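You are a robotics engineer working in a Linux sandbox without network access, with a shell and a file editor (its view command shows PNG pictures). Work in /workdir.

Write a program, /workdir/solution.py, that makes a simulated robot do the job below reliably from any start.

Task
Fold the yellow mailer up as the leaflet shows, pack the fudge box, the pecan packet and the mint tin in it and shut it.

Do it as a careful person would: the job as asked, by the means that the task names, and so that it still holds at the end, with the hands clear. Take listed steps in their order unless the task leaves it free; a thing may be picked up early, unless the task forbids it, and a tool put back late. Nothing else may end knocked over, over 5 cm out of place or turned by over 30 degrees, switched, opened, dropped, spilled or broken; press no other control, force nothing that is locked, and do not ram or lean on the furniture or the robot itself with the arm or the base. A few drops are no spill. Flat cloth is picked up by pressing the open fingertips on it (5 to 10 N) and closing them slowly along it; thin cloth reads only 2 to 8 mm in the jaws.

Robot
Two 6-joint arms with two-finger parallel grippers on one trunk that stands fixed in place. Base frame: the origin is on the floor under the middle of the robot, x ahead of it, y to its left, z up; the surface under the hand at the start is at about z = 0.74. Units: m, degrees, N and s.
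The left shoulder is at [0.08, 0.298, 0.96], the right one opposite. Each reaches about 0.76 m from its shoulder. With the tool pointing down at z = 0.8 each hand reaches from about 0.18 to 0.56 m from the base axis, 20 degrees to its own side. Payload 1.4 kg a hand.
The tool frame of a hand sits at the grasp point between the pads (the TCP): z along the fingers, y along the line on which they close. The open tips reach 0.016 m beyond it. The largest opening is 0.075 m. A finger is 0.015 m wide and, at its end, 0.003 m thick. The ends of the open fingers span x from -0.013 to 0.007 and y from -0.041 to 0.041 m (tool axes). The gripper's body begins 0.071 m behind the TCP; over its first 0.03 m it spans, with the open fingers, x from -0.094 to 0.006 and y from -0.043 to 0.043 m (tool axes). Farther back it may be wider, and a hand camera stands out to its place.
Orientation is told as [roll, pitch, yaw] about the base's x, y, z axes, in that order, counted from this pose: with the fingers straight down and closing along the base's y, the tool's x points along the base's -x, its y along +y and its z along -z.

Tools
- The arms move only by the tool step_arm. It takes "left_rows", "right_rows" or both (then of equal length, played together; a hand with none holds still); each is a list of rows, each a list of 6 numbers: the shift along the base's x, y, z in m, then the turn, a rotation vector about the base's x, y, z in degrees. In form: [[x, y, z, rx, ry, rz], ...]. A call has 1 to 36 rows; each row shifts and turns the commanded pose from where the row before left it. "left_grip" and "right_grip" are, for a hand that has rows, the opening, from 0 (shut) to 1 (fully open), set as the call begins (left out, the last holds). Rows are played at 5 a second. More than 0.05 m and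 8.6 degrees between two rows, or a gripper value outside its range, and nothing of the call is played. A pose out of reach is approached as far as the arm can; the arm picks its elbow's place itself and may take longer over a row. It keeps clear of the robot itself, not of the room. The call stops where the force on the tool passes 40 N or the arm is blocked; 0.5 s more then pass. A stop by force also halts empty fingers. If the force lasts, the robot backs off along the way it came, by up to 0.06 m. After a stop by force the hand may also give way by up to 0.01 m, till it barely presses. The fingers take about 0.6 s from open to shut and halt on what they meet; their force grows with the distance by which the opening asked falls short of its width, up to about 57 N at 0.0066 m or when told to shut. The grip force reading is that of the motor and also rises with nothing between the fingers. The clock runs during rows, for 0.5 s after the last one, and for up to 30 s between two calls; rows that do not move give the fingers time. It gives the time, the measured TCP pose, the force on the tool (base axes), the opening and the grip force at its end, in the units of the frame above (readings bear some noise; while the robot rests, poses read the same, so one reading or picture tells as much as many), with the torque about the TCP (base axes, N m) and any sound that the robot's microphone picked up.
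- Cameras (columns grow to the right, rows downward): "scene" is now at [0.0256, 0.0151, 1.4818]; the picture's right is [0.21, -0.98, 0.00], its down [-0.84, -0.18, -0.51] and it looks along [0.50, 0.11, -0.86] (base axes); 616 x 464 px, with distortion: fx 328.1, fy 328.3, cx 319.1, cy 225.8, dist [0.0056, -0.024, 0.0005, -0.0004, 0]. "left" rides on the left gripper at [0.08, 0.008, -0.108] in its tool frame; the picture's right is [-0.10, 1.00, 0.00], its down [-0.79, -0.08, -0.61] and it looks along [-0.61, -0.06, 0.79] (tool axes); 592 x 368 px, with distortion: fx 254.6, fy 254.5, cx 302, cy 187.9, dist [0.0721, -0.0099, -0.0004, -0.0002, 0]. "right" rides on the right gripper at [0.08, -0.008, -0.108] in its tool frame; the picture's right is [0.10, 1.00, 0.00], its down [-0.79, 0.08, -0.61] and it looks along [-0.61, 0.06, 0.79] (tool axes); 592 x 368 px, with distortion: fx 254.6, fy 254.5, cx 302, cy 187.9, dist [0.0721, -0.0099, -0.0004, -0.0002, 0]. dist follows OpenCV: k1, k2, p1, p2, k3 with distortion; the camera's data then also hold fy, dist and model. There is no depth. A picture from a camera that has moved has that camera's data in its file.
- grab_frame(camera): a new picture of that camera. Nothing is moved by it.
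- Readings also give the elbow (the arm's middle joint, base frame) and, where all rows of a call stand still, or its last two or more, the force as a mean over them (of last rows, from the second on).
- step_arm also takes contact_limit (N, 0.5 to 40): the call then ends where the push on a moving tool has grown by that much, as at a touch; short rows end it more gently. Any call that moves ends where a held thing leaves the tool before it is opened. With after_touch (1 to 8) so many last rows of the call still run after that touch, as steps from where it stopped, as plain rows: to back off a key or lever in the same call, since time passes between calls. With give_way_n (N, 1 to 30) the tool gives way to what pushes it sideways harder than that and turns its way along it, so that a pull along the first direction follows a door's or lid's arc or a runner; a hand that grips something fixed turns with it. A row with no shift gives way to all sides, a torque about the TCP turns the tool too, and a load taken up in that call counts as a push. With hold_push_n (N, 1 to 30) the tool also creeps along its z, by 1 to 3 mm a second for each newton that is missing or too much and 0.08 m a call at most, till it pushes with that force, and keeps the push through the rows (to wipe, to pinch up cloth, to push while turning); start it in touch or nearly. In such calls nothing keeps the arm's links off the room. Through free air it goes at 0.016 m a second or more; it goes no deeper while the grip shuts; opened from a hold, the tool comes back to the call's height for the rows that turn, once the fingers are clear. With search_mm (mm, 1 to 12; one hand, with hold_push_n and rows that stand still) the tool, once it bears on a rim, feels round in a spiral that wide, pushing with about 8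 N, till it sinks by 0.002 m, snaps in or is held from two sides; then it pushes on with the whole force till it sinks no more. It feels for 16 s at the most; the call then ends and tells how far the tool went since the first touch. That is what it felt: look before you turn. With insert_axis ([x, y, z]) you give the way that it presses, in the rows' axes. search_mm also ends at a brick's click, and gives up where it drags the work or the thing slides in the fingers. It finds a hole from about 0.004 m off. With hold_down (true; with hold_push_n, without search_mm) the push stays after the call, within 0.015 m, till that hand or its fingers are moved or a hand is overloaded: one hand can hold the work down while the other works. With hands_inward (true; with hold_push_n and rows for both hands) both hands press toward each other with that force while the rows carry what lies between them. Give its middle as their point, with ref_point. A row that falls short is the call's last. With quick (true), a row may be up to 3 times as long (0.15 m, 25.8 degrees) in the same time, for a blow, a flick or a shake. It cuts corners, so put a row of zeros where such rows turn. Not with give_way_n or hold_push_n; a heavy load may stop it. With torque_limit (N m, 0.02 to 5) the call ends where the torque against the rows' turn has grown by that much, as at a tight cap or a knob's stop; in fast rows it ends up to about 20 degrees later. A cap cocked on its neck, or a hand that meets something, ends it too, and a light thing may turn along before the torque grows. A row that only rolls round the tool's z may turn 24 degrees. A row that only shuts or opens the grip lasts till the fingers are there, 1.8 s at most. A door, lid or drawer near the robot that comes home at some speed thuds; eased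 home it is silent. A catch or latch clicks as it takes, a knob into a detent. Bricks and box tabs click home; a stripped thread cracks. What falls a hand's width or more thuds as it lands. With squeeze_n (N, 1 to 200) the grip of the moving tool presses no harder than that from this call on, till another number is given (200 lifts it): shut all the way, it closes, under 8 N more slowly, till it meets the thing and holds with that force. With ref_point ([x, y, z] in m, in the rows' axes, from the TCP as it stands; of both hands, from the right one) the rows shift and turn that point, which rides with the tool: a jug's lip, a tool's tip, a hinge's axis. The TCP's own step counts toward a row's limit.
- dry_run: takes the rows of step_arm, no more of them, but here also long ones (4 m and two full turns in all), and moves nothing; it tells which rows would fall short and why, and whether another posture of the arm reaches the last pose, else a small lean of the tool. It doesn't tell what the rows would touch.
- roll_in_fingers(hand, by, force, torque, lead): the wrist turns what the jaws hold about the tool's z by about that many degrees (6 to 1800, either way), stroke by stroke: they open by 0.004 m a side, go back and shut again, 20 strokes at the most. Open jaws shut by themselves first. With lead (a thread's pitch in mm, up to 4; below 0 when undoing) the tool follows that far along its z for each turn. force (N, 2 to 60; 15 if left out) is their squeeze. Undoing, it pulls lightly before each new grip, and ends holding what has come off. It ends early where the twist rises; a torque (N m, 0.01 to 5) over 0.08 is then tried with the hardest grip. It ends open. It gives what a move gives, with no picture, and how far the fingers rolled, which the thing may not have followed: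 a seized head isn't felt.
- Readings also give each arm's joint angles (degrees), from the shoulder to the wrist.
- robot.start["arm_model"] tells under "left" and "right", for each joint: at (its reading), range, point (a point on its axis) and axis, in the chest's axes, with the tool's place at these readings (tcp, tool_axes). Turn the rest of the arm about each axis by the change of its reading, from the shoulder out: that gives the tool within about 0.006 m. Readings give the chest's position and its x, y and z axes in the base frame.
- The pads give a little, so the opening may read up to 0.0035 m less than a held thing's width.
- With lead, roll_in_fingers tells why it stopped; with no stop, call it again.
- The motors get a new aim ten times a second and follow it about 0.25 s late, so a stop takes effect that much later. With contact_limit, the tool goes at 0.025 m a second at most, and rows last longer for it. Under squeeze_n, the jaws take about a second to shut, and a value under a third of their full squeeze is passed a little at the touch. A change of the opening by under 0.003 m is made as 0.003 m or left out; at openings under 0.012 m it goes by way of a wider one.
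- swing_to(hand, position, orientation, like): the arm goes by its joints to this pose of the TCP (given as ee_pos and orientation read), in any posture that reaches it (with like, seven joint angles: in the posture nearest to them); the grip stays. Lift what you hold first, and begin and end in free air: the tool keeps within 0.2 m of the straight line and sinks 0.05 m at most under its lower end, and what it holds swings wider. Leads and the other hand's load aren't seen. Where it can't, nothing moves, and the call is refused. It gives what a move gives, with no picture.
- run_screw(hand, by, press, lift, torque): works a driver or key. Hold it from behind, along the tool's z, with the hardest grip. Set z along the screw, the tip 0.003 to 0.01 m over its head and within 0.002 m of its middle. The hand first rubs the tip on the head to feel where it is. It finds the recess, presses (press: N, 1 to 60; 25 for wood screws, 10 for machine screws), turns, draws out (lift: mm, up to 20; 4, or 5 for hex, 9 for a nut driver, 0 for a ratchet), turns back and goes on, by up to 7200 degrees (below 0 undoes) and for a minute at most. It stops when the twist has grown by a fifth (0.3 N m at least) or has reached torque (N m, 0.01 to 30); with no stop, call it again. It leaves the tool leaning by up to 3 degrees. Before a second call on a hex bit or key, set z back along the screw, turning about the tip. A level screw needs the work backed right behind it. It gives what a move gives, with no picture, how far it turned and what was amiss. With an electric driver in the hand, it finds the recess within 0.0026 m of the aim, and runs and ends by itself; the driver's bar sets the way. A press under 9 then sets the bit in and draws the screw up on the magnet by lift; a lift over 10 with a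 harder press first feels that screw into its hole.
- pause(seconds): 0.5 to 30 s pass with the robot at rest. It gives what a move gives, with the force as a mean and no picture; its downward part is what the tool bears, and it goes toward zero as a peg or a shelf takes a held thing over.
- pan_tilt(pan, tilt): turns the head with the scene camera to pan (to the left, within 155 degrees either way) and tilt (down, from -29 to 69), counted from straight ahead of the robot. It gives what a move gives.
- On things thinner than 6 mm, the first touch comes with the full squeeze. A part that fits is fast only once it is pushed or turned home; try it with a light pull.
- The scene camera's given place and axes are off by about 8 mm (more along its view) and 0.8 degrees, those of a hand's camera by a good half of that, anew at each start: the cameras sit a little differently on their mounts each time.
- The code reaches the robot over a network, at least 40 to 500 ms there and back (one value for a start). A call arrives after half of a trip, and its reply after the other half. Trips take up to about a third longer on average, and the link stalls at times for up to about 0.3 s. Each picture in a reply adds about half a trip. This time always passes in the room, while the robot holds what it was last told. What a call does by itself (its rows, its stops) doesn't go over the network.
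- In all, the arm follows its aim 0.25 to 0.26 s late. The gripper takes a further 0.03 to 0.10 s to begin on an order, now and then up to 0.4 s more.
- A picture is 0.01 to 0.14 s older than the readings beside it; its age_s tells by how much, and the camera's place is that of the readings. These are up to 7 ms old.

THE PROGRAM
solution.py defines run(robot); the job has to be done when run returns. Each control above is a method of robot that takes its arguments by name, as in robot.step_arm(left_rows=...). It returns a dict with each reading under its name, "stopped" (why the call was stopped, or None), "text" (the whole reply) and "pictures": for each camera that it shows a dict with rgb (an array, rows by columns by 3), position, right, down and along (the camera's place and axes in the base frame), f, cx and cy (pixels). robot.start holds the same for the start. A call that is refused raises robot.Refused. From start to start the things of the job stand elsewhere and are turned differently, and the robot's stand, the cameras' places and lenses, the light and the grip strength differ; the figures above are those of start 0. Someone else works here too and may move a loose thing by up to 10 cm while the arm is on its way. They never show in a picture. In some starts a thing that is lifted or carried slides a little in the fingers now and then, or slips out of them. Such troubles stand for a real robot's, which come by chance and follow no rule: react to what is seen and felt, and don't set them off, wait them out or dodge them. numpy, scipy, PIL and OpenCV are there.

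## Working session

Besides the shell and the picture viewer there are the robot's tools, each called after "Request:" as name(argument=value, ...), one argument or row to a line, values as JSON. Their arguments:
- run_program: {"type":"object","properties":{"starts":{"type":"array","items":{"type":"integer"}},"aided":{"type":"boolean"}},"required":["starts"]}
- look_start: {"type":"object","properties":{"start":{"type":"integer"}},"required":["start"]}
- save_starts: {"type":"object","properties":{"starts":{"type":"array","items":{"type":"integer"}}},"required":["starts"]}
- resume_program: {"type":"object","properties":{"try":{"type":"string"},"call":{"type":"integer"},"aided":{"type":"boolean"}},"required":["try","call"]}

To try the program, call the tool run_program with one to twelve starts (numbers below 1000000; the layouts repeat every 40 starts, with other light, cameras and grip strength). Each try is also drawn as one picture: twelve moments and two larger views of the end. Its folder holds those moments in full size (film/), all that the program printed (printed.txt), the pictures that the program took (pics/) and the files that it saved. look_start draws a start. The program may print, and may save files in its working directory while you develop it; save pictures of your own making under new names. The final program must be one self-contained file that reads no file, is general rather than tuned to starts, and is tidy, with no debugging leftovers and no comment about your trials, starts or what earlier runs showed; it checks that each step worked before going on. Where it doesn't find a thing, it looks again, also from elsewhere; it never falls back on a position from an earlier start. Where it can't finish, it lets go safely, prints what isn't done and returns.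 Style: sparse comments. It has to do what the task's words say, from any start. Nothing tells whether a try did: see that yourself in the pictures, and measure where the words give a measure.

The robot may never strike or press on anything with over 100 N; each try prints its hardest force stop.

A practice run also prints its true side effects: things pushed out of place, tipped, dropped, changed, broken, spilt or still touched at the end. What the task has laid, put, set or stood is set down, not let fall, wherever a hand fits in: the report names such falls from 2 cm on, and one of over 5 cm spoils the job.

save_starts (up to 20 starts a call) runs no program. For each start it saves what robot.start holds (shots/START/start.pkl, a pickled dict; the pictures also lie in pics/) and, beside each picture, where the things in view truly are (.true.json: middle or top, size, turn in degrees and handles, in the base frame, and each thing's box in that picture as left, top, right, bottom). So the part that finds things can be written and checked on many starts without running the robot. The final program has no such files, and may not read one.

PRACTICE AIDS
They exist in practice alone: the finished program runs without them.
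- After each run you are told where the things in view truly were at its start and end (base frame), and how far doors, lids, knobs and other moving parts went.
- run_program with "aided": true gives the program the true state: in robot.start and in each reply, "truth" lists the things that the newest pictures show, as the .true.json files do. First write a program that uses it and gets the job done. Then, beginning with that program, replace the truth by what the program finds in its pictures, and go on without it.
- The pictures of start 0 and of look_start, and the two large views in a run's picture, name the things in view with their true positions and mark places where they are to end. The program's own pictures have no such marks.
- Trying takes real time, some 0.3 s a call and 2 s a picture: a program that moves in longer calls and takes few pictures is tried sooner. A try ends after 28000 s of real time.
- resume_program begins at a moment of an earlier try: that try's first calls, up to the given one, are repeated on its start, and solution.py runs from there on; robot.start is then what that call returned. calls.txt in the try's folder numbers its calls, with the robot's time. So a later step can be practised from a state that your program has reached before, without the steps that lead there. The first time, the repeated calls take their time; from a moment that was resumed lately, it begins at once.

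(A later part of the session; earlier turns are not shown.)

```bash
cd /workdir; cat see.py
```

```text
from core import *
from scipy.ndimage import map_coordinates

TABLE = .74
MM = .001
HALF = 1.35
FINGER = (0, .01, .002), (.05, .052, .02), (.075, .105, .035), (.095, .105, .04)


def mirrored(half):
    return half + [(-x, y) for x, y in half[::-1]]


def make_panels():
    """Each panel's parent, a point and the direction of its crease, and its outline, in mm on the flat blank."""
    panels = {
        'base': (None, (0, 0), X, mirrored([(93.4, -54), (93.4, 54)])),
        'front': ('base', (0, -54), -X, mirrored([(4, -108.6), (9, -112.5), (11, -119), (90, -119), (90, -54)])),
        'back': ('base', (0, 54), X, mirrored([(90, 54), (90, 119)])),
        'lid': ('back', (0, 119), X, mirrored([(82, 119), (82, 223.7)])),
        'flap': ('lid', (0, 223.7), X, mirrored([(77, 223.7), (77, 264), (74.6, 273), (68, 279.4), (59, 281.8)]))}
    ear = [(90, 57), (136, 57), (138.3, 60), (138.3, 104), (116, 117), (90, 117.5)]
    wing = [(82, 121), (95, 124), (110, 134), (125, 150), (137.7, 168), (137.7, 199), (82, 216.5)]
    for side, s in SIGN.items():
        for name, parent, outline in (
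                ('front ear', 'front', [(x, -y) for x, y in ear]), ('back ear', 'back', ear), ('wing', 'lid', wing),
                ('wall', 'base', [(93.4, -55.4), (158.3, -55.4), (158.3, 55.4), (93.4, 55.4)]),
                ('rim', side + ' wall', [(158.3, -50.8), (165.1, -50.8), (165.1, 50.8), (158.3, 50.8)]),
                ('liner', side + ' rim', [(165.1, -50.8), (228, -49.5), (228, 49.5), (165.1, 50.8)])):
            panels[f'{side} {name}'] = parent, (s * outline[0][0], 0), -s * Y, [(s * x, y) for x, y in outline]
    for name, (parent, point, axis, outline) in panels.items():
        order = 1 if cv2.contourArea(np.float32(outline), True) > 0 else -1
        panels[name] = parent, np.r_[point, 0.], axis, np.c_[outline[::order], np.zeros(len(outline))]
    return panels


PANELS = make_panels()


def fold(angles):
    """Each panel's axes and origin in the mailer's frame."""
    frames = {'base': (np.eye(3), HALF * Z)}
    for name, (parent, point, axis, _) in PANELS.items():
        if parent:
            (R, t), bend = frames[parent], turn(axis, angles.get(name, 0))
            frames[name] = R @ bend, t + R @ (point - bend @ point)
    return frames


def border(outline, step=4):
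    """Points along an outline, with the outward directions."""
    points, normals = [], []
    for a, b in zip(outline, np.roll(outline, -1, 0)):
        n = max(1, int(np.linalg.norm(b - a) / step))
        points += [a + (b - a) * (k + .5) / n for k in range(n)]
        normals += [np.cross(unit(b - a), Z)] * n
    return np.array(points), np.array(normals)


BORDERS = {name: border(panel[3]) for name, panel in PANELS.items()}


def least_squares(residuals, x, rounds=3):
    for _ in range(rounds):
        r = residuals(x)
        J = np.array([residuals(x + 1e-5 * e) - r for e in np.eye(len(x))]).T / 1e-5
        w = (1 + r ** 2 / 4) ** -.5
        x = x - np.linalg.lstsq(J * w[:, None], r * w, rcond=None)[0]
    return x


class View:
    """A picture with its camera."""

    def __init__(self, picture):
        self.rgb = picture['rgb']
        self.p = np.array(picture['position'], float)
        self.R = Rotation.from_matrix(np.array([picture[k] for k in ('right', 'down', 'along')]).T).as_matrix()
        self.told = self.p, self.R
        self.K = np.array([[picture['f'], 0, picture['cx']], [0, picture.get('fy', picture['f']), picture['cy']], [0, 0, 1.]])
        self.dist = np.array(picture.get('dist', [0] * 5), float)
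        r, g, b = np.moveaxis(self.rgb.astype(np.float32), 2, 0)
        self.yellow = np.minimum(r, 1.4 * g) - b
        self.share = self.yellow / (np.maximum(r, g) + 12)
        self.hidden = np.zeros(r.shape, np.uint8)

    def project(self, points):
        c = (points - self.p) @ self.R
        x, y = np.moveaxis(c[..., :2] / np.maximum(c[..., 2:], .001), -1, 0)
        k1, k2, p1, p2, k3 = self.dist
        r = np.minimum(x * x + y * y, 3)
        gain = 1 + r * (k1 + r * (k2 + r * k3))
        bent = np.stack([x * gain + 2 * p1 * x * y + p2 * (r + 2 * x * x), y * gain + 2 * p2 * x * y + p1 * (r + 2 * y * y)], -1)
        return np.clip(bent * np.diag(self.K)[:2] + self.K[:2, 2], -3000, 3000)

    def on_plane(self, pixels, z):
        flat = cv2.undistortPoints(np.array(pixels, float).reshape(-1, 1, 2), self.K, self.dist).reshape(-1, 2)
        rays = np.c_[flat, np.ones(len(flat))] @ self.R.T
        return self.p + rays * (z - self.p[2]) / rays[:, 2:]

    def sample(self, image, pixels, outside=0):
        return map_coordinates(image, [pixels[..., 1], pixels[..., 0]], order=1, cval=outside, output=np.float32)

    def clear(self, pixels):
        return self.sample(self.hidden, pixels, 1) == 0

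    def hide_hand(self, tip, R, width, margin=8):
        mask = np.zeros_like(self.hidden)
        parts = [[(x, y, -up) for up in (.078, .11) for x in (-.105, .006) for y in (-.055, .055)]]
        for s in (-1, 1):
            parts.append([point for up, back, thick in FINGER for point in ((.005, s * width / 2, -up), (.005, s * (width / 2 + thick), -up), (-back, s * width / 2, -up))])
        for part in parts:
            cv2.fillConvexPoly(mask, cv2.convexHull(np.int32(self.project(tip + np.array(part) @ R.T))), 1)
        self.hidden |= cv2.dilate(mask, np.ones((2 * margin + 1,) * 2))

    def apex(self, near):
        """Where a fingertip ends in front of the card, close to that pixel."""
        u, v = np.meshgrid(near[0] + np.arange(-30, 30, .25), near[1] + np.arange(-26, 26, .25))
        yellow = self.sample(self.yellow, np.stack([u, v], -1))
        card = self.sample(self.share, np.stack([u, v], -1)) > .45
        if card.mean() < .5:
            return None
        level = cv2.blur(yellow * card, (41, 41)) / (cv2.blur(np.float32(card), (41, 41)) + 1e-6)
        labels = cv2.connectedComponents(np.uint8(yellow <= np.maximum(.55 * level, 15)))[1]
        finger = labels == np.bincount(labels[-1][labels[-1] > 0], minlength=2)[1:].argmax() + 1
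        if not finger.any():
            return None
        top = v[finger].min()
        end, stem = finger & (v < top + 1.5), finger & (abs(v - top - 6) < .5)
        if top < v.min() + 2 or not stem.any() or np.ptp(u[stem]) > 14 or abs(u[stem].mean() - u[end].mean()) > 4:
            return None
        return np.array([u[end].mean(), top])


def flat_shape(yaw, cell=4, size=300):
    image = np.zeros((2 * size // cell + 1,) * 2, np.float32)
    for panel in PANELS.values():
        cv2.fillPoly(image, [np.int32((panel[3] @ turn(Z, yaw).T + size)[:, :2] / cell * 16)], 1, shift=4)
    return image


def find_blank(view, middle, reach, yaws, cell=4):
    """The place and turn at which the flat blank covers the yellow best, and the share of it that is seen yellow."""
    span = MM * cell * np.arange(-((reach + 300) // cell), (reach + 300) // cell + 1)
    x, y = np.meshgrid(middle[0] + span, middle[1] + span)
    pixels = view.project(np.stack([x, y, np.full(x.shape, TABLE + .0027)], -1))
    evidence = np.float32(np.where(view.sample(view.share, pixels) > .42, 1, -.4) * view.clear(pixels))
    best = -np.inf,
    for yaw in yaws:
        shape = flat_shape(yaw, cell)
        _, score, _, (i, j) = cv2.minMaxLoc(cv2.matchTemplate(evidence, shape, cv2.TM_CCORR))
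        best = max(best, (score / shape.sum(), x[0, i + 300 // cell], y[j + 300 // cell, 0], yaw))
    return np.array([best[1], best[2], TABLE]), best[3], best[0]


def flat_outline():
    shape = flat_shape(0, 1)
    points, normals = map(np.concatenate, zip(*BORDERS.values()))
    outside = [shape[tuple(np.int32(np.round(points + d * normals + 300))[:, 1::-1].T)] == 0 for d in (2, 4, 6)]
    free = np.all(outside, 0)
    return points[free] + 2 * HALF * Z, normals[free]


OUTLINE = flat_outline()


def match_outline(view, points, normals, reach):
    """For points of the card's outline: the nearby edge of the yellow, its direction, and which were found."""
    pixels = view.project(points)
    along = view.project(points + MM * np.cross(Z, normals)) - pixels
    scale = np.linalg.norm(along, axis=1) + 1e-9
    across = along[:, ::-1] * [1, -1] / scale[:, None]
    across *= np.sign(((view.project(points + MM * normals) - pixels) * across).sum(1))[:, None]
    steps = np.arange(-reach - 3, reach + 3.1, .5)
    line = pixels[:, None] + across[:, None] * steps[:, None]
    yellow, share = view.sample(view.yellow, line), view.sample(view.share, line)
    rows = np.arange(len(points))[:, None]
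    window = (yellow[:, 4:-8] - yellow[:, 8:-4]).argmax(1)[:, None] + np.arange(1, 12)
    slope = yellow[rows, window]
    offset = steps[window[:, 0]] + .5 * np.clip((slope - slope[:, -1:]) / (slope[:, :1] - slope[:, -1:] + .001), 0, 1).sum(1) - .25
    found = (share[rows, window][:, 0] > .45) & (share[rows, window][:, -1] < .3) & view.clear(line[rows, window]).all(1) & view.clear(pixels)
    return pixels + across * offset[:, None], across * np.sqrt(np.minimum(scale, 1))[:, None], found


def place_camera(view, t, R):
    """Moves the camera to where it sees the flat blank as pictured; tells how much of the outline fits."""
    points, normals = t + MM * OUTLINE[0] @ R.T, OUTLINE[1] @ R.T
    p, axes, x = view.p, view.R, np.zeros(6)

    def residuals(x):
        view.p, view.R = p + .02 * x[:3], rotation(.05 * x[3:]) @ axes
        return np.r_[((view.project(points[found]) - edge[found]) * across[found]).sum(1) / max(.5, reach / 4), x]
    for reach in (20, 20, 12, 8, 4, 3):
        edge, across, found = match_outline(view, points, normals, reach)
        x = least_squares(residuals, x)
        misfit = residuals(x)[:-6]
    return int((abs(misfit) < 2.5).sum())
```

```bash
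cd /workdir; cat sight.py; cat steps.py; cat dbg.py; cat solution.py; cat fake.py
```

```text
from see import *


def hand_axes(back, camera):
    """Tool axes from the direction fingertip to wrist and the side on which the camera is to be."""
    z = -unit(back)
    x = unit(camera - z * (z @ camera))
    return np.array([x, np.cross(z, x), z]).T


def slope(elevation, azimuth):
    return np.array([cos(elevation) * cos(azimuth), cos(elevation) * sin(azimuth), sin(elevation)])


class Sight(Body):
    """Keeps the mailer's frame (t, R), and fits the arms and cameras to pictures of the flat blank."""

    def __init__(self, robot):
        super().__init__(robot)
        self.start = {key: robot.start[key] for key in ('arm_model', 'chest axes', 'chest position')}
        self.error = {h: np.zeros(18) for h in HANDS}
        self.shots, self.layings, self.scene_error = [], [], (np.zeros(3), np.eye(3))

    def mount(self, hand, error):
        """A hand camera's place and axes, seen from the fingertips."""
        s = -SIGN[hand]
        along = unit([-.609, -.06 * s, .791])
        right = unit(np.cross([-.787, -.078 * s, -.612], along))
        return [.08, .0078 * s, -.1083] - TIP + error[12:15], rotation(error[15:]) @ np.array([right, np.cross(along, right), along]).T

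    def look(self, camera):
        view = View(self.call('grab_frame', camera=camera)['pictures'][camera])
        if camera == 'scene':
            view.p, view.R = view.p + self.scene_error[0], self.scene_error[1] @ view.R
            return view
        arm = self.arm[camera]
        place, axes = self.mount(camera, np.zeros(18))
        view.q = arm.read.solve(view.p - view.R @ axes.T @ place, view.R @ axes.T, arm.joints(self.reply), .1)[0]
        view.tip, view.tool = arm.place(view.q)
        place, axes = self.mount(camera, self.error[camera])
        view.p, view.R = view.tip + view.tool @ place, view.tool @ axes
        return view

    def away(self, *hands):
        self.play({h: self.swing(h, np.array([.25, -SIGN[h] * .45, 1.]), turn(Y, -20) @ DOWN) for h in hands or HANDS})

    def vantage(self, hand, target, back, camera, distance):
        """A pose from which the hand's camera sees the target past the fingertips."""
        R = hand_axes(back, camera)
        tip = target - distance * R @ unit([-.082, 0, .124])
        return tip, R

    def shoot(self, hand):
        view, width = self.look(hand), self.reply[hand + '_grip_width']
        corners = [np.array([.0065, s * (width / 2 + .001), 0]) for s in ((-1, 1) if width > .01 else (0,))]
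        tips = [(corner, view.apex(view.project(view.tip + view.tool @ corner))) for corner in corners]
        view.hide_hand(view.tip, view.tool, width)
        t, yaw, _ = find_blank(view, self.t, 48, self.yaw() + np.arange(-8, 9, 2))
        R = turn(Z, yaw)
        if place_camera(view, t, R) < 80:
            return False
        self.shots.append(dict(hand=hand, q=view.q, laying=len(self.layings) - 1, p=R.T @ (view.p - t), R=R.T @ view.R,
                               lens=(view.K, view.dist), tips=[tip for tip in tips if tip[1] is not None]))
        self.adjust()
        return True

    def yaw(self):
        return np.degrees(np.arctan2(self.R[1, 0], self.R[0, 0]))

    def adjust(self):
        spread = np.r_[[.035] * 6, [.003] * 3, [.009] * 3, [.007] * 3, [.008] * 3]
        lens = View.__new__(View)

        def unpack(x):
            errors = dict(zip(HANDS, x[:36].reshape(2, 18) * spread))
            return errors, [(t + [.02 * a, .02 * b, 0], turn(Z, yaw + 3 * c)) for (t, yaw), (a, b, c) in zip(self.layings, x[36:].reshape(-1, 3))]

        def residuals(x):
            errors, layings = unpack(x)
            chains, parts = {h: Chain(self.start, h, errors[h][:12]) for h in HANDS}, [x / 1.5]
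            for shot in self.shots:
                tip, tool = chains[shot['hand']].forward(shot['q'])[:2]
                t, R = layings[shot['laying']]
                (lens.p, lens.R), (lens.K, lens.dist) = self.mount(shot['hand'], errors[shot['hand']]), shot['lens']
                seen = R @ shot['R'] @ lens.R.T
                parts += [(t + R @ shot['p'] - seen @ lens.p - tip) / .002, rotvec(seen @ tool.T) / .008]
                parts += [(lens.project(corner) - pixel) / .7 for corner, pixel in shot['tips']]
            return np.concatenate(parts)
        self.error, layings = unpack(least_squares(residuals, np.zeros(36 + 3 * len(self.layings)), 5))
        self.t, self.R = layings[-1]
        for h in HANDS:
            self.arm[h].real = Chain(self.start, h, self.error[h][:12])

    def survey(self, poses):
        """Finds the flat blank from above, then fits both arms and all cameras to it."""
        self.away()
        scene = self.look('scene')
        self.t, yaw, share = find_blank(scene, (.42, 0), 320, range(0, 360, 4))
        if share < .7:
            raise Trouble('the flat mailer is not in sight')
        self.R = turn(Z, yaw)
        self.layings.append((self.t, yaw))
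        for hand in HANDS:
            s = -SIGN[hand]
            for elevation, azimuth, camera, distance in poses:
                for pull in (0, .04, .08, .12):
                    target = self.t + self.R @ [0, .02, 0] + pull * unit((self.arm[hand].real.points[0] - self.t) * [1, 1, 0])
                    try:
                        self.play({hand: self.swing(hand, *self.vantage(hand, target, slope(elevation, s * azimuth), slope(0, s * camera), distance))}, 3, **{hand + '_grip': 1})
                    except OutOfReach:
                        continue
                    self.shoot(hand)
                    break
            self.away(hand)
        place_camera(scene, self.t, self.R)
        self.scene_error = scene.p - scene.told[0], scene.R @ scene.told[1].T
from sight import *


class Job(Sight):
    def point(self, side, x, y, z):
        """A point of the mailer's frame in mm, with x toward that side."""
        return self.t + MM * self.vector(side, x, y, z)

    def vector(self, side, x, y, z):
        return self.R @ [SIGN[side] * x, y, z]

    def axes(self, side, elevation, azimuth, camera=(0, -1, 0)):
        return hand_axes(self.vector(side, *slope(elevation, azimuth)), self.vector(side, *camera))

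    def homeward(self, hand, tip):
        return unit((self.arm[hand].real.points[0] - tip) * [1, 1, 0])

    def hover(self, hand, tip, R, grip=0, above=.04):
        self.play({hand: self.swing(hand, tip + above * Z, R)}, **{hand + '_grip': grip})

    def touch(self, hand, tip, R, force):
        """Sets the fingertips down at that point and presses."""
        self.hover(hand, tip, R)
        self.move(hand, (tip + .007 * Z,), step=.02, hold=1)
        self.move(hand, (tip - .004 * Z, None, -2 * Z), (None, None, -force * Z), step=.004, hold=1)
        self.say('touch', hand)

    def pin(self, hand, tip, R, force=8):
        self.touch(hand, tip, R, force)

    def unpin(self, hand, up=.05):
        self.arm[hand].q = self.arm[hand].joints(self.reply)
        self.move(hand, (None, None, 0 * Z), (self.tip(hand) + up * Z,))

    def flip(self, hand, edge, inward, radius, R, angle):
        """Raises a flat panel by its edge; returns the way of the fingertip as a function of the angle."""
        self.touch(hand, edge - .011 * inward, R, 2)
        start = self.tip(hand)
        home = self.homeward(hand, edge)
        way = unit(inward - home * min(0, home @ inward))
        goal = start + way * ((edge - start) @ inward + .001) / (way @ inward)
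        self.move(hand, (start - .001 * Z, None, -2 * Z), (goal - .001 * Z, None, 2 * way - 2 * Z), (None, None, 3 * inward - 2 * Z), step=.004, hold=1)
        self.say('edge', hand)
        hinge = self.tip(hand) + radius * inward

        def arc(a):
            r = radius - .002 - .012 * np.clip((a - 45) / 35, 0, 1)
            out, up = Z * sin(a) - inward * cos(a), Z * cos(a) + inward * sin(a)
            return hinge + r * out, None, -3 * out * np.clip((80 - a) / 35, 0, 1) + 1.5 * up
        self.move(hand, *map(arc, np.linspace(3, 40, 6)), step=.01)
        self.say('40', hand)
        self.move(hand, *map(arc, np.linspace(48, angle, int((angle - 48) / 9) + 2)), step=.01, hold=1)
        self.say('flipped', hand)
        return arc

    def raise_ear(self, hand, side, angle):
        self.pin(OTHER[hand], self.point(side, -40, 85, 3), self.axes(OTHER[side], 65, -50))
        inward = self.vector(side, -1, 0, 0)
        arc = self.flip(hand, self.point(side, 138.5, 82, 0), inward, .048, self.axes(side, 76, 0), angle)
        self.move(hand, (arc(angle)[0] - .05 * inward, None, 0 * Z), (arc(angle)[0] - .06 * inward + .04 * Z,))
        self.say('off', hand)

    def raise_back(self, hand):
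        pin = OTHER[hand]
        self.pin(pin, self.point(pin, 55, -25, 3), self.axes(pin, 38, -15))

        def way(a, x, f=0):
            tip = self.point(hand, x, 54 + 40 * cos(a) + 4 * sin(a), max(0, 2 + 40 * sin(a) - 4 * cos(a)))
            R = self.axes(hand, np.interp(a, [0, 20, 40, 60, 80, 100, 135], [36, 32, 25, 22, 22, 26, 32]), np.interp(a, [40, 100], [-15, 5]))
            return tip, R, self.vector(hand, -f, 0, 0)
        self.hover(hand, *way(0, 145)[:2])
        self.move(hand, (self.point(hand, 145, 94, 6),), step=.02, hold=2)
        self.move(hand, (self.point(hand, 112, 94, 4),), step=.008)
        self.say('under', hand)
        self.move(hand, way(0, 94, 2), step=.004, hold=1)
        self.say('hook', hand)
        for A in ((5, 10, 15, 20), (30, 40, 50), (60, 70, 80), (90, 100, 110), (120, 128, 136)):
            self.move(hand, *[way(a, np.interp(a, [5, 30], [94, 78]), np.interp(a, [20, 50], [2, 0])) for a in A], step=.01, hold=1)
            self.say(f'back {A[-1]}', hand, pin)
        self.call('pause', seconds=10)
        self.say('dwell')
        self.move(hand, *[way(a, 78) for a in (120, 100, 80, 62)], step=.02)
        self.move(hand, (way(62, 170)[0],), (way(62, 190)[0] + .05 * Z,))
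        self.say('free')
import sys,pickle,glob,os
from core import *
from dev import tsum
np.set_printoptions(precision=4,suppress=True,linewidth=200)
def readlog(d):
    f=open(sorted(glob.glob(f'/workdir/runs/{d}*/log.pkl'))[0],'rb'); o=[]
    while True:
        try: o.append(pickle.load(f))
        except EOFError: return o
class Dbg:
    def dinit(s,resume=None):
        s.n=0; s.log=open('log.pkl','wb'); s.fake=type(s.robot).__name__=='Fake'
        if resume:
            L=readlog(resume[0]); last=[e for e in L if e['n']<=resume[1]][-1]
            pickle.dump(last,s.log)
            s.__dict__.update(last['d']); s.n=resume[1]
            if s.fake:
                for h in HANDS: s.robot.c[h]=list(s.arm[h].command); s.robot.q[h]=s.arm[h].q
    def dump(s,name='state',a=None):
        d={k:v for k,v in s.__dict__.items() if k not in('robot','log','n','fake')}; d['reply']={k:v for k,v in s.reply.items() if k!='pictures'}
        pickle.dump(dict(n=s.n,name=name,args=a,d=d),s.log); s.log.flush()
    def call(s,name,**a):
        T={t['name']:t for t in s.reply.get('truth',[])}
        if name!='grab_frame' and s.n: s.dump() if False else None
        r=super().call(name,**a); s.n+=1
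        s.dump(name,a)
        if name=='grab_frame' and not s.fake:
            p=r['pictures'][a['camera']]; pickle.dump(p,open(f"p{s.n:03d}_{a['camera']}.pkl",'wb'))
        ex=' '.join(l for l in r['text'].split('\n') if not l.startswith(('time','left_','right_','chest','head','left joints','right joints')))
        if ex.strip() and name!='grab_frame': print(f'  <{s.n}>',ex[:200])
        return r
    def say(s,tag,*hs):
        o=f'[{s.n}] {tag} '
        for h in hs:
            t=s.tip(h); e=s.arm[h].place()[0]-t; F=np.array(s.reply[h+'_force'])
            if hasattr(s,'R'): t,e,F=s.R.T@(t-s.t),s.R.T@e,s.R.T@F
            o+=f'{h[0]}{np.round(t*1e3).astype(int)} e{np.round(e*1e3).astype(int)} F{np.round(F).astype(int)} '.replace('  ',' ').replace('  ',' ').replace('[ ','[')
        print(o,'|',tsum(s.reply)); s.dump()
    def truthpose(s):
        for t in s.reply.get('truth',[]):
            if t['name']=='yellow mailer': return np.array([*t['centre'][:2],.74]),turn(Z,t['yaw'])
    def setgauge(s):
        if s.truthpose(): t,R=s.truthpose(); G=s.R@R.T; s.gauge=(s.t-G@t,G)
    def truthframe(s):
        if s.truthpose(): t,R=s.truthpose(); s.t,s.R=s.gauge[0]+s.gauge[1]@t,s.gauge[1]@R
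import sys; sys.path.insert(0,'/workdir')
from dbg import *
from steps import *
class B(Dbg,Job):
    def flip2(s,hand,edge,inward,radius,camera,tilt,grip,f):
        R=hand_axes(Z*cos(tilt)-inward*sin(tilt),camera)
        off=R[:,1]*np.sign(R[:,1]@inward)*(.0375*grip if grip else -.003)
        p=edge-.011*inward+off
        s.hover(hand,p,R,grip=grip); s.move(hand,(p+.007*Z,),step=.02,hold=1)
        s.move(hand,(p-.004*Z,None,-2*Z),step=.004,hold=1)
        start=s.tip(hand); home=s.homeward(hand,edge); way=unit(inward-home*min(0,home@inward))
        goal=start+way*((edge+off-start)@inward+.001)/(way@inward)
        s.move(hand,(start-.001*Z,None,-2*Z),(goal-.001*Z,None,2*way-2*Z),(None,None,f*inward-2*Z),step=.004,hold=1); s.say('edge',hand)
        hinge=s.tip(hand)+radius*inward
        def arc(a):
            r=radius-.002-.012*np.clip((a-45)/35,0,1); out,up=Z*sin(a)-inward*cos(a),Z*cos(a)+inward*sin(a)
            return hinge+r*out,None,-f*out*np.clip((80-a)/35,0,1)+1*up
        for A in ((2,4),(7,),(10,),(13,),(16,),(19,23),(28,34),(40,46),(52,60)):
            s.move(hand,*map(arc,A),step=.01); s.say(f'a{A[-1]}',hand)
        s.move(hand,(s.tip(hand)-.03*inward,None,0*Z),(s.tip(hand)-.03*inward+.04*Z,)); s.say('off')
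def run(robot):
    b=B(robot); b.dinit(('029',39))
    k=0 if b.fake else int(os.getcwd().split('/')[-1][:3])-30
    tilt,grip,f=[(8,1,8),(2,0,8)][k]; print(tilt,grip,f)
    b.pin(LEFT,b.point(RIGHT,45,45,3),b.axes(LEFT,55,0),12)
    b.flip2(RIGHT,b.point(RIGHT,45,-119,0),b.vector(LEFT,0,1,0),.065,b.vector(RIGHT,1,0,0),tilt,grip,f)
import pickle,numpy as np
from dev import *
class Fake:
    fake=True
    class Refused(Exception): pass
    def __init__(s,start=0):
        s.start=pickle.load(open(f'/workdir/shots/{start}/start.pkl','rb')); s.last=dict(s.start)
        s.K={h:Kin(s.start,h) for h in H}; s.q={h:s.K[h].q0.copy() for h in H}
        s.c={h:list(s.K[h].fk(s.q[h])) for h in H}; s.t=0
    def rep(s):
        r=dict(s.last); r['stopped']=None; r['text']=''; r['time']=s.t
        for h in H:
            p,R=s.K[h].fk(s.q[h]); r[h+'_ee_pos']=list(p); r[h+'_orientation']=list(R2ori(R))
            a=np.zeros(7); a[J]=np.degrees(s.q[h]); r[h+'_joint angles']=list(a)
        s.last=r; return r
    def step_arm(s,**k):
        for h in H:
            for row in k.get(h+'_rows',[]):
                s.c[h]=[s.c[h][0]+row[:3],Rot.from_rotvec(row[3:],degrees=True).as_matrix()@s.c[h][1]]
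                s.q[h]=s.K[h].ik(*s.c[h],s.q[h])[0]
        s.t+=.5+.2*max(len(k.get(h+'_rows',[])) for h in H)
        return s.rep()
    def grab_frame(s,camera): return dict(pictures={camera:s.start['pictures'][camera]},text='')
    def pause(s,seconds): s.t+=seconds; return s.rep()
if __name__=='__main__':
    import runpy,os,sys
    os.chdir('/workdir/tmp'); f=Fake(int(sys.argv[1]) if len(sys.argv)>1 else 0); runpy.run_path('/workdir/solution.py')['run'](f); print('ok t',f.t)
```

```bash
cd /workdir; cat dev.py; cat geo.py; cat mont.py; cat tmp/lay.py; python3 tmp/lay.py; cat shots/0/pics/000_scene.true.json | head -c 5000
```

```text
import numpy as np, time, json, pickle, os
from scipy.spatial.transform import Rotation as Rot
np.set_printoptions(precision=4,suppress=True,linewidth=200)
R0=np.diag([-1.,1,-1])
H=('left','right')
def ori2R(o): return Rot.from_euler('xyz',o,degrees=True).as_matrix()@R0
def R2ori(R): return Rot.from_matrix(R@R0).as_euler('xyz',degrees=True)
def rv(R): return Rot.from_matrix(R).as_rotvec(degrees=True)
def rot(axis,deg): return Rot.from_rotvec(np.array(axis,float)/np.linalg.norm(axis)*np.radians(deg)).as_matrix()
X,Y,Z=np.eye(3)
TIP=np.array([-0.002,0,0.016])
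SH={'front wall':'F','back wall':'B','left front ear':'lfe','right front ear':'rfe','left back ear':'lbe','right back ear':'rbe','left outer wall':'lo','left wall top':'lt','left inner wall':'li','right outer wall':'ro','right wall top':'rt','right inner wall':'ri','lid':'L','left lid wing':'lw','right lid wing':'rw','tuck flap':'T'}
def tsum(r):
    s=''
    T={t['name']:t for t in r.get('truth',[])}
    m=T.get('yellow mailer')
    if m: s+=f"M{m['centre']} y{m['yaw']:.0f} t{m['tilt']} "
    for n,k in SH.items():
        t=T.get('yellow mailer '+n)
        if t and abs(t['now'])>=1: s+=f"{k}={t['now']:.0f} "
    return s
from kin import *
def readlog(d):
    import glob
    f=open(glob.glob(f'/workdir/runs/{d}*/log.pkl')[0],'rb'); o=[]
    while True:
        try: o.append(pickle.load(f))
        except EOFError: return o
class Bot:
    def __init__(s,robot,resume=None):
        s.r=robot; s.last=robot.start; s.n=0
        s.cmd={h:s.pose(h) for h in H}
        s.log=open('log.pkl','wb')
        if resume:
            for e in readlog(resume[0]):
                if e['n']<=resume[1]: s.cmd=e['cmd']; s.K=e['K']; s.n=e['n']; s.last=e['r']; pickle.dump(e,s.log)
            s.n=resume[1]
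        else: s.K={h:Kin(robot.start,h) for h in H}; s.rec(None)
    def rec(s,args):
        pickle.dump(dict(n=s.n,cmd=s.cmd,K=s.K,args=args,r={k:v for k,v in s.last.items() if k!='pictures'}),s.log); s.log.flush()
    def q(s,h): return np.radians(np.array(s.last[h+'_joint angles'])[J])
    def pose(s,h): return [np.array(s.last[h+'_ee_pos']),ori2R(s.last[h+'_orientation'])]
    def tip(s,h,t=TIP):
        p,R=s.pose(h); return p+R@t
    def ctip(s,h,t=TIP):
        p,R=s.cmd[h]; return p+R@t
    def show(s,tag,hs=H):
        r=s.last
        o=f"[{s.n}] {tag} "
        for h in hs:
            o+=f"{h[0]}tip{np.round(s.tip(h)*1000,1)} d{np.round((s.ctip(h)-s.tip(h))*1000,1)} F{r[h+'_force']} "
        ex=[l for l in r['text'].split('\n') if not l.startswith(('time','left_','right_','chest','head','left joints','right joints'))]
        print(o,'|',tsum(r),'|',' '.join(ex)[:130])
    def path(s,tag='',step=.03,rstep=7,**kw):
        # kw[h]=list of (tip,R) waypoints
        hs=[h for h in H if h in kw]
        W={h:kw.pop(h) for h in hs}
        for h in hs:
            if isinstance(W[h],tuple): W[h]=[W[h]]
        rows={h:[] for h in hs}
        cur={h:[s.ctip(h),s.cmd[h][1]] for h in hs}
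        poses={h:[] for h in hs}
        for i in range(max(len(W[h]) for h in hs)):
            n=1;tg={}
            for h in hs:
                p,R=W[h][min(i,len(W[h])-1)]
                p=cur[h][0] if p is None else np.array(p,float); R=cur[h][1] if R is None else R
                tg[h]=(p,R)
                n=max(n,int(np.ceil(np.linalg.norm(p-cur[h][0])/step)),int(np.ceil(np.linalg.norm(rv(R@cur[h][1].T))/rstep)))
            for h in hs:
                p,R=tg[h]; w=rv(R@cur[h][1].T)
                for k in range(1,n+1):
                    Rk=Rot.from_rotvec(w*k/n,degrees=True).as_matrix()@cur[h][1]
                    poses[h].append((cur[h][0]+(p-cur[h][0])*k/n-Rk@TIP,Rk))
                cur[h]=[p,R]
        N=len(poses[hs[0]])
        for h in hs:
            q=s.q(h)
            for p,R in poses[h]:
                q,e=s.K[h].ik(p,R,q)
                if e>1e-3: raise RuntimeError(f'unreachable {tag} {h} {p} {np.degrees(q)}')
        for a in range(0,N,36):
            args=dict(kw); prev={h:[s.cmd[h]]+poses[h][a:a+36] for h in hs}
            for h in hs:
                rr=[]
                for p,R in poses[h][a:a+36]:
                    rr.append([float(x) for x in list(p-s.cmd[h][0])+list(rv(R@s.cmd[h][1].T))]); s.cmd[h]=[p,R]
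                args[h+'_rows']=rr
            s.last=s.r.step_arm(**args); s.n+=1
            if s.last['stopped']:
                import re
                k=int(re.search(r'row (\d+)',s.last['stopped']).group(1))
                for h in hs:
                    (p0,Ra),(p1,Rb)=prev[h][k-1],prev[h][k]; d=p1-p0
                    if d@d>1e-10:
                        u=(s.pose(h)[0]-p0)@d/(d@d); s.cmd[h]=[p0+u*d,Rot.from_rotvec(rv(Rb@Ra.T)*np.clip(u,0,1),degrees=True).as_matrix()@Ra]
                    else: s.cmd[h]=[p0,Ra]
                s.rec(args); break
            s.rec(args)
        s.show(tag,hs)
        return s.last
    def settle(s,h,p,R=None,it=2,tag='settle'):
        for i in range(it):
            e=np.array(p)-s.tip(h)
            Rc=s.cmd[h][1]
            if R is not None: Rc=R@s.pose(h)[1].T@Rc
            if np.linalg.norm(e)<.001: break
            s.path(tag,**{h:(s.ctip(h)+e,Rc)})
    def pic(s,c):
        r=s.r.grab_frame(camera=c); s.n+=1
        if 'truth' in r: print(f'[{s.n}] pic',c,tsum(r))
        return r['pictures'][c]
    def pause(s,t):
        s.last=s.r.pause(seconds=t); s.n+=1; s.rec('pause'); s.show('pause',())
import numpy as np, pickle, cv2
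from kin import *
from model import PAN, frames
TIP=np.array([-0.002,0,0.016])
def sdf(P,tip,R,w=0):
    t=(P-tip)@R+TIP; x,y,u=t[...,0],np.abs(t[...,1]),.016-t[...,2]
    xs=-np.interp(u,[0,.055,.072],[.010,.055,.105]); th=np.interp(u,[0,.03,.05,.075,.095],[.002,.0095,.018,.035,.04])
    m=np.maximum
    f=m(m(m(x-.004,(xs-x)*.78),m((y-w/2-th)*.93,w/2-y)),m(-u,u-.095))
    b=m(m(m(x-.006,-.1-x),y-.048),m(.085-u,u-.125))
    c=m(np.hypot(x+.044,y)-.035,m(.11-u,u-.24))
    cam=np.sqrt((x-.083)**2+y**2+(u-.128)**2)-.022
    st=m(np.hypot(y,u-.128)-.006,m(-x,x-.083))
    return np.minimum.reduce([f,b,c,cam,st])
def cloud(w=0):
    g=np.stack(np.meshgrid(np.arange(-.11,.11,.004),np.arange(-.084,.085,.004),np.arange(-.228,.017,.004),indexing='ij'),-1).reshape(-1,3)
    d=sdf(g,TIP,np.eye(3),w); return g[(d<=0.0005)&(d>-.004)]-TIP
_C={}
def pts(tip,R,w=0):
    if w not in _C: _C[w]=cloud(w)
    return tip+_C[w]@R.T
def _grid(poly):
    lo,hi=poly.min(0),poly.max(0); o=[]
    for x in np.arange(lo[0]+.001,hi[0],.004):
        for y in np.arange(lo[1]+.001,hi[1],.004):
            if cv2.pointPolygonTest((poly*1e3).astype(np.float32),(x*1e3,y*1e3),False)>=0: o.append((x,y,0))
    for a,b in zip(poly,np.roll(poly,-1,0)):
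        n=int(np.linalg.norm(b-a)/.002)+1; o+=[(*(a+(b-a)*k/n),0) for k in range(n)]
    return np.array(o)
G={n:_grid(p['poly']) for n,p in PAN.items()}
def clear(ang,tip,R,w=0,names=None):
    F=frames(ang,t=np.array([0,0,.00135])); return {n:sdf(G[n]@F[n][0].T+F[n][1],tip,R,w).min()*1e3-1.35 for n in names or PAN}
def hand(el,az,c=(0,-1,0),s=1):
    e,a=np.radians([el,az]); m=np.array([s,1,1]); z=-np.array([np.cos(e)*np.cos(a),np.cos(e)*np.sin(a),np.sin(e)])*m
    x=np.array(c,float)*m; x-=z*(x@z); x/=np.linalg.norm(x); return np.array([x,np.cross(z,x),z]).T
st=pickle.load(open('/workdir/shots/0/start.pkl','rb')); KK={1:Kin(st,'right'),-1:Kin(st,'left')}
RM=np.array([[0,1,0],[-1,0,0],[0,0,1.]])
def reach(tip,R,s=1,M=(.38,0,.74)):
    K=KK[s]; Rb=RM@R; p=RM@tip+M-Rb@TIP; best=None
    for q0 in (np.radians([0,40,80,40,90,0]),np.radians([-s*10,40,60,40,90+s*40,0]),np.radians([-s*10,40,60,40,90-s*40,0])):
        q,e=K.ik(p,Rb,q0)
        if e<1e-4: return np.degrees(np.minimum(q-K.lim[:,0],K.lim[:,1]-q).min()),np.degrees(q).round()
    return -99,None
import sys,glob
from PIL import Image,ImageDraw
# usage: mont.py out cols scale files...
out,cols,sc=sys.argv[1],int(sys.argv[2]),float(sys.argv[3])
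fs=sys.argv[4:]
ims=[]
for f in fs:
    m=Image.open(f).convert('RGB')
    if f.endswith('left.png') or f.endswith('right.png'): m=m.rotate(180)
    m=m.resize((int(m.width*sc),int(m.height*sc)),Image.LANCZOS)
    ImageDraw.Draw(m).text((3,3),f.split('/')[-1],fill=(0,255,0)); ims.append(m)
w=max(m.width for m in ims);h=max(m.height for m in ims)
W=Image.new('RGB',(w*cols,h*((len(ims)+cols-1)//cols)))
for i,m in enumerate(ims): W.paste(m,((i%cols)*w,(i//cols)*h))
W.save(out)
import json,glob,numpy as np
for s in range(40):
    T={}
    for f in glob.glob(f'/workdir/shots/{s}/**/*.true.json',recursive=True):
        d=json.load(open(f))
        for t in (d if isinstance(d,list) else d.get('things',d.get('truth'))): T[t['name']]=t
    m=T.get('yellow mailer')
    g=lambda n:(str(np.round(T[n]['centre'][:2],2)) if n in T else '-')
    print(s,m and m['centre'][:2],m and round(m['yaw']),g('fudge box'),g('pecan packet'),g('mint tin'))
print(T['yellow mailer'],T.get('yellow mailer lid'),T.get('fudge box'))
0 [0.4, 0.108] -89 [0.3  0.41] [0.55 0.33] [ 0.44 -0.32]
1 [0.518, -0.126] 66 [0.48 0.36] [0.35 0.25] [ 0.36 -0.25]
2 [0.411, 0.076] -160 [0.26 0.34] [0.43 0.34] [ 0.36 -0.32]
3 [0.41, -0.002] -82 [0.45 0.35] [0.5  0.26] [ 0.44 -0.38]
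4 [0.398, 0.005] -167 [0.49 0.41] [0.48 0.26] [ 0.24 -0.21]
5 [0.342, -0.091] -89 [0.29 0.2 ] [0.49 0.24] [ 0.58 -0.3 ]
6 [0.335, 0.0] -86 [0.41 0.23] [0.58 0.24] [ 0.42 -0.38]
7 [0.437, -0.131] -41 [0.37 0.27] [0.55 0.3 ] [ 0.49 -0.36]
8 [0.411, 0.033] 174 [0.24 0.45] [0.56 0.25] [ 0.24 -0.26]
9 [0.394, 0.171] -146 [0.39 0.45] [0.49 0.43] [ 0.27 -0.33]
10 [0.457, 0.037] -83 [0.64 0.37] [0.54 0.28] [ 0.46 -0.33]
11 [0.362, -0.248] -30 [0.25 0.01] [0.23 0.19] [ 0.2  -0.49]
12 [0.456, -0.019] 115 [0.39 0.23] [0.51 0.28] [ 0.41 -0.34]
13 [0.433, -0.024] -77 [0.47 0.32] [0.59 0.28] [ 0.44 -0.35]
14 [0.306, -0.138] -100 [0.29 0.32] [0.5  0.13] [ 0.49 -0.42]
15 [0.391, 0.081] -109 [0.44 0.4 ] [0.6  0.31] [ 0.41 -0.19]
16 [0.435, 0.135] -106 [0.36 0.52] [0.3  0.36] [ 0.46 -0.2 ]
17 [0.423, 0.134] 55 [0.29 0.4 ] [0.48 0.46] [ 0.34 -0.25]
18 [0.327, -0.004] -119 [0.38 0.44] [0.55 0.35] [ 0.4  -0.34]
19 [0.54, -0.058] 119 [0.41 0.37] [0.34 0.26] [ 0.4  -0.38]
20 [0.458, 0.163] -161 [0.41 0.48] [0.28 0.36] [ 0.38 -0.24]
21 [0.441, 0.031] -105 [0.41 0.41] [0.61 0.3 ] [ 0.5  -0.31]
22 [0.468, 0.041] 73 [0.35 0.49] [0.48 0.37] [ 0.27 -0.12]
23 [0.434, 0.005] -94 [0.31 0.37] [0.57 0.28] [ 0.41 -0.32]
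24 [0.348, -0.051] -104 [0.47 0.29] [0.61 0.17] [ 0.42 -0.29]
25 [0.452, -0.044] -116 [0.58 0.35] [0.71 0.11] [ 0.7  -0.29]
26 [0.459, 0.011] -81 [0.36 0.38] [0.6  0.28] [ 0.53 -0.31]
27 [0.482, -0.096] 91 [0.39 0.16] [0.6  0.14] [ 0.3  -0.34]
28 [0.444, 0.045] -99 [0.41 0.36] [0.52 0.4 ] [ 0.58 -0.21]
29 [0.292, -0.153] -73 [0.52 0.06] [0.36 0.13] [ 0.51 -0.32]
30 [0.373, -0.152] -63 [0.45 0.15] [0.26 0.24] [ 0.35 -0.37]
31 [0.411, -0.088] -34 [0.39 0.36] [0.53 0.25] [ 0.29 -0.43]
32 [0.394, -0.039] 177 [0.26 0.37] [0.26 0.22] [ 0.22 -0.3 ]
33 [0.292, 0.032] -122 [0.31 0.32] [0.52 0.14] [ 0.34 -0.32]
34 [0.385, -0.069] -119 [0.29 0.29] [0.57 0.19] [ 0.36 -0.34]
35 [0.41, 0.08] -88 [0.64 0.26] [0.55 0.29] [ 0.58 -0.12]
36 [0.455, -0.163] -21 [0.38 0.33] [0.33 0.17] [ 0.31 -0.34]
37 [0.409, -0.063] -36 [0.31 0.22] [0.46 0.27] [ 0.28 -0.33]
38 [0.425, -0.032] 158 [0.29 0.33] [0.44 0.23] [ 0.28 -0.39]
39 [0.47, 0.007] 86 [0.3 0.3] [0.19 0.21] [ 0.26 -0.2 ]
{'name': 'yellow mailer', 'centre': [0.47, 0.007, 0.741], 'size': [0.186, 0.108, 0.003], 'yaw': 86.0, 'tilt': 0, 'foot_top_z': [0.74, 0.743], 'box': [104, 143, 256, 211]} {'name': 'yellow mailer lid', 'centre': [0.299, 0.019, 0.741], 'moves': 'turns', 'axis': [0.07, 1.0, 0.0], 'pivot': [0.351, 0.015, 0.741], 'now': -0.0, 'shut_open': [90.0, 0.0], 'box': [15, -10, 223, 105]} {'name': 'fudge box', 'centre': [0.301, 0.305, 0.749], 'size': [0.085, 0.048, 0.018], 'yaw': 177.0, 'tilt': 0, 'foot_top_z': [0.74, 0.758], 'box': [375, -3, 438, 67]}
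{"time_s": 0.0, "things": [{"name": "yellow mailer", "centre": [0.4, 0.108, 0.741], "size": [0.186, 0.108, 0.003], "yaw": -89.0, "tilt": 0, "foot_top_z": [0.74, 0.743], "box": [270, 222, 344, 272]}, {"name": "fudge box", "centre": [0.301, 0.407, 0.749], "size": [0.085, 0.048, 0.018], "yaw": -158.0, "tilt": 0, "foot_top_z": [0.74, 0.758], "box": [172, 239, 195, 275]}, {"name": "yellow mailer inside", "top": [0.404, 0.108, 0.743], "size": [0.142, 0.081], "yaw": -89.0}, {"name": "pecan packet", "centre": [0.553, 0.327, 0.748], "size": [0.075, 0.05, 0.017], "yaw": -106.0, "tilt": 0, "foot_top_z": [0.74, 0.757], "box": [237, 172, 264, 197]}, {"name": "mint tin", "centre": [0.438, -0.321, 0.748], "size": [0.07, 0.044, 0.017], "yaw": 178.0, "tilt": 0, "foot_top_z": [0.74, 0.757], "box": [473, 250, 494, 280]}, {"name": "yellow mailer right front ear", "centre": [0.317, -0.007, 0.741], "handles": [[0.321, -0.025, 0.741]], "moves": "turns", "axis": [-1.0, -0.02, 0.0], "pivot": [0.314, 0.017, 0.741], "now": -0.0, "shut_open": [90.0, 0.0], "box": [338, 273, 362, 298]}, {"name": "yellow mailer left front ear", "centre": [0.313, 0.22, 0.741], "handles": [[0.317, 0.238, 0.741]], "moves": "turns", "axis": [1.0, 0.02, 0.0], "pivot": [0.312, 0.196, 0.741], "now": -0.0, "shut_open": [90.0, 0.0], "box": [246, 257, 271, 282]}, {"name": "yellow mailer right outer wall", "centre": [0.402, -0.018, 0.741], "moves": "turns", "axis": [-1.0, -0.02, 0.0], "pivot": [0.402, 0.015, 0.741], "now": -0.0, "shut_open": [90.0, 0.0], "box": [344, 235, 373, 279]}, {"name": "yellow mailer front wall", "centre": [0.314, 0.106, 0.741], "moves": "turns", "axis": [-0.02, 1.0, 0.0], "pivot": [0.346, 0.107, 0.741], "now": 0.0, "shut_open": [90.0, 0.0], "box": [264, 259, 342, 298]}, {"name": "yellow mailer right wall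 top", "centre": [0.403, -0.054, 0.741], "moves": "turns", "axis": [-1.0, -0.02, 0.0], "pivot": [0.403, -0.05, 0.741], "now": 0.0, "shut_open": [90.0, 0.0], "box": [370, 252, 375, 277]}, {"name": "yellow mailer left wall top", "centre": [0.398, 0.27, 0.741], "moves": "turns", "axis": [1.0, 0.02, 0.0], "pivot": [0.398, 0.266, 0.741], "now": 0.0, "shut_open": [90.0, 0.0], "box": [243, 219, 257, 253]}, {"name": "yellow mailer right inner wall", "centre": [0.403, -0.089, 0.741], "handles": [[0.404, -0.113, 0.741]], "moves": "turns", "axis": [-1.0, -0.02, 0.0], "pivot": [0.403, -0.057, 0.741], "now": 0.0, "shut_open": [90.0, 0.0], "box": [373, 252, 401, 280]}, {"name": "yellow mailer left inner wall", "centre": [0.397, 0.305, 0.741], "handles": [[0.397, 0.329, 0.741]], "moves": "turns", "axis": [1.0, 0.02, 0.0], "pivot": [0.398, 0.273, 0.741], "now": 0.0, "shut_open": [90.0, 0.0], "box": [220, 216, 254, 253]}, {"name": "yellow mailer left outer wall", "centre": [0.398, 0.234, 0.741], "moves": "turns", "axis": [1.0, 0.02, 0.0], "pivot": [0.399, 0.201, 0.741], "now": -0.0, "shut_open": [90.0, 0.0], "box": [244, 218, 280, 259]}, {"name": "yellow mailer left back ear", "centre": [0.483, 0.223, 0.741], "handles": [[0.479, 0.241, 0.741]], "moves": "turns", "axis": [1.0, 0.02, 0.0], "pivot": [0.486, 0.199, 0.741], "now": 0.0, "shut_open": [90.0, 0.0], "box": [265, 203, 287, 222]}, {"name": "yellow mailer right back ear", "centre": [0.487, -0.004, 0.741], "handles": [[0.484, -0.023, 0.741]], "moves": "turns", "axis": [-1.0, -0.02, 0.0], "pivot": [0.489, 0.019, 0.741], "now": 0.0, "shut_open": [90.0, 0.0], "box": [352, 221, 358, 235]}]}
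```

View /workdir/start0/pics/000_scene.png

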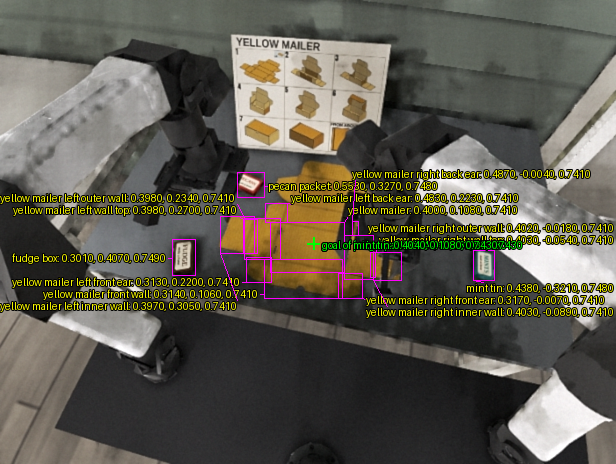

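```bash
cd /workdir; ls runs old tmp; grep -il "drag" runs/*/printed.txt; ls runs/002*; 
```

```text
old:
core.py
dbg.py
see.py
steps.py

runs:
003_start0
004_start0
005_start0
006_start0
007_start0
008_start0
009_start0
010_start0
011_start0
012_start0
013_start0
014_start0
015_start0
016_start0
017_start0
018_start0
019_start0
020_start0
021_start0
022_start0
022_start13
022_start23
022_start3
023_start0
024_start0
025_start0
026_start0
027_start0
028_start0
029_start0
030_start0
031_start0

tmp:
a.png
an.py
an2.py
an3.py
cal.pkl
cal0.py
cal1.py
cal2.pkl
cal2.py
cal3.pkl
cal3.py
cal4.py
data.pkl
fit0.py
hand.py
lay.py
leaf.png
log.pkl
m.png
m0.png
m1.png
m2.png
r.py
s1.py
tab.py
tab2.py
runs/017_start0/printed.txt
runs/018_start0/printed.txtls: cannot access 'runs/002*': No such file or directory
```

```bash
cd /workdir; cut -c1-220 runs/017_start0/printed.txt | head -40; echo; cut -c1-220 runs/018_start0/printed.txt | head -40
```

```text
[2] pic  | M[0.4, 0.108, 0.741] y-89 t0 
[5] press l[398 108 742] e[2 0 0] F[ 1  1 10]  | M[0.4, 0.108, 0.741] y-89 t0 
[6] drag l[388  16 746] e[ -8 -16  -4] F[0 5 9]  | M[0.388, 0.046, 0.741] y-85 t0 
[7] rot20 l[376  16 746] e[  4 -16  -4] F[1 3 9]  | M[0.388, 0.046, 0.741] y-85 t0 
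[8] rot40 l[367  11 746] e[ 13 -11  -4] F[-2  1  9]  | M[0.388, 0.046, 0.741] y-85 t0 
[9] rot20 l[376  14 746] e[  4 -14  -4] F[-1  4  8]  | M[0.388, 0.045, 0.741] y-85 t0 
[10] rot0 l[389  12 746] e[ -9 -12  -4] F[0 4 8]  | M[0.388, 0.045, 0.741] y-85 t0 
[11] light l[386   8 746] e[-6 -8 -4] F[0 2 3]  | M[0.386, 0.041, 0.741] y-86 t0 
[12] rot20 l[377   8 746] e[ 3 -8 -4] F[0 0 4]  | M[0.386, 0.041, 0.741] y-85 t0 
[13] rot40 l[370   1 746] e[10 -1 -4] F[ 0 -2  4]  | M[0.387, 0.041, 0.741] y-85 t0 
[14] rot20 l[382   1 745] e[-2 -1 -3] F[-2  2  2]  | M[0.389, 0.039, 0.741] y-85 t0 
[15] rot0 l[386  -1 745] e[-6  1 -3] F[-1  2  3]  | M[0.387, 0.038, 0.741] y-86 t0 
[16] up l[383   1 776] e[-3 -1  4] F[ 1  1 -1]  | M[0.387, 0.039, 0.742] y-86 t0 

[20] press l[388  43 746] e[ 2 -3 -4] F[-2  1 11]  | M[0.387, 0.039, 0.741] y-86 t0 
[21] drag l[392  62 747] e[-2 18 -5] F[ 1 -3  4]  | M[0.39, 0.049, 0.741] y-87 t0 
[22] drag l[393 105 746] e[-3 15 -4] F[ 1 -3  4]  | M[0.391, 0.078, 0.741] y-89 t0 
[23] drag l[391  98 746] e[ -1 -18  -4] F[-1  3  7]  | M[0.391, 0.077, 0.741] y-89 t0 
[24] drag l[391  60 746] e[ -1 -20  -4] F[-2  4  6]  | M[0.392, 0.048, 0.741] y-87 t0 
[25] press l[390  60 745] e[  0 -20  -3] F[-1  5 13]  | M[0.392, 0.048, 0.741] y-87 t0 
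[26] drag l[393  65 746] e[-3 15 -4] F[ 0 -3  8]  | M[0.392, 0.048, 0.741] y-87 t0 
[27] drag l[392  98 745] e[-2 22 -3] F[ 1 -5  4]  | M[0.392, 0.072, 0.741] y-88 t0 
[28] drag l[390  94 745] e[  0 -14  -3] F[-1  4 13]  | M[0.392, 0.073, 0.741] y-88 t0 
[29] drag l[389  83 745] e[  1 -43  -3] F[-1  6 13]  | M[0.391, 0.067, 0.741] y-88 t0 
[33] press l[384 171 744] e[ 6 -6 -2] F[-2  1 12] r[382 -86 742] e[8 1 0] F[-3  0 12]  | M[0.388, 0.06, 0.741] y-87 t0 
[34] rot30 l[343 155 746] e[-15  -6  -4] F[2 1 4] r[414 -79 742] e[39 11  0] F[-7 -3 13]  | M[0.39, 0.064, 0.741] y-76 t0 
[35] rot0 l[351 160 743] e[39  5 -1] F[-8 -2 16] r[400 -82 741] e[-10  -3   1] F[4 1 2]  | M[0.39, 0.062, 0.741] y-79 t0 
[36] rot-30 l[401 158 743] e[52 -9 -1] F[-7  1 15] r[339 -71 742] e[-11   3   0] F[2 1 1]  | M[0.402, 0.051, 0.741] y-98 t0 
[37] rot0 l[398 158 745] e[-8  7 -3] F[ 2 -2  5] r[367 -74 741] e[ 23 -11   1] F[-5  2  7]  | M[0.414, 0.055, 0.742] y-92 t0 
```

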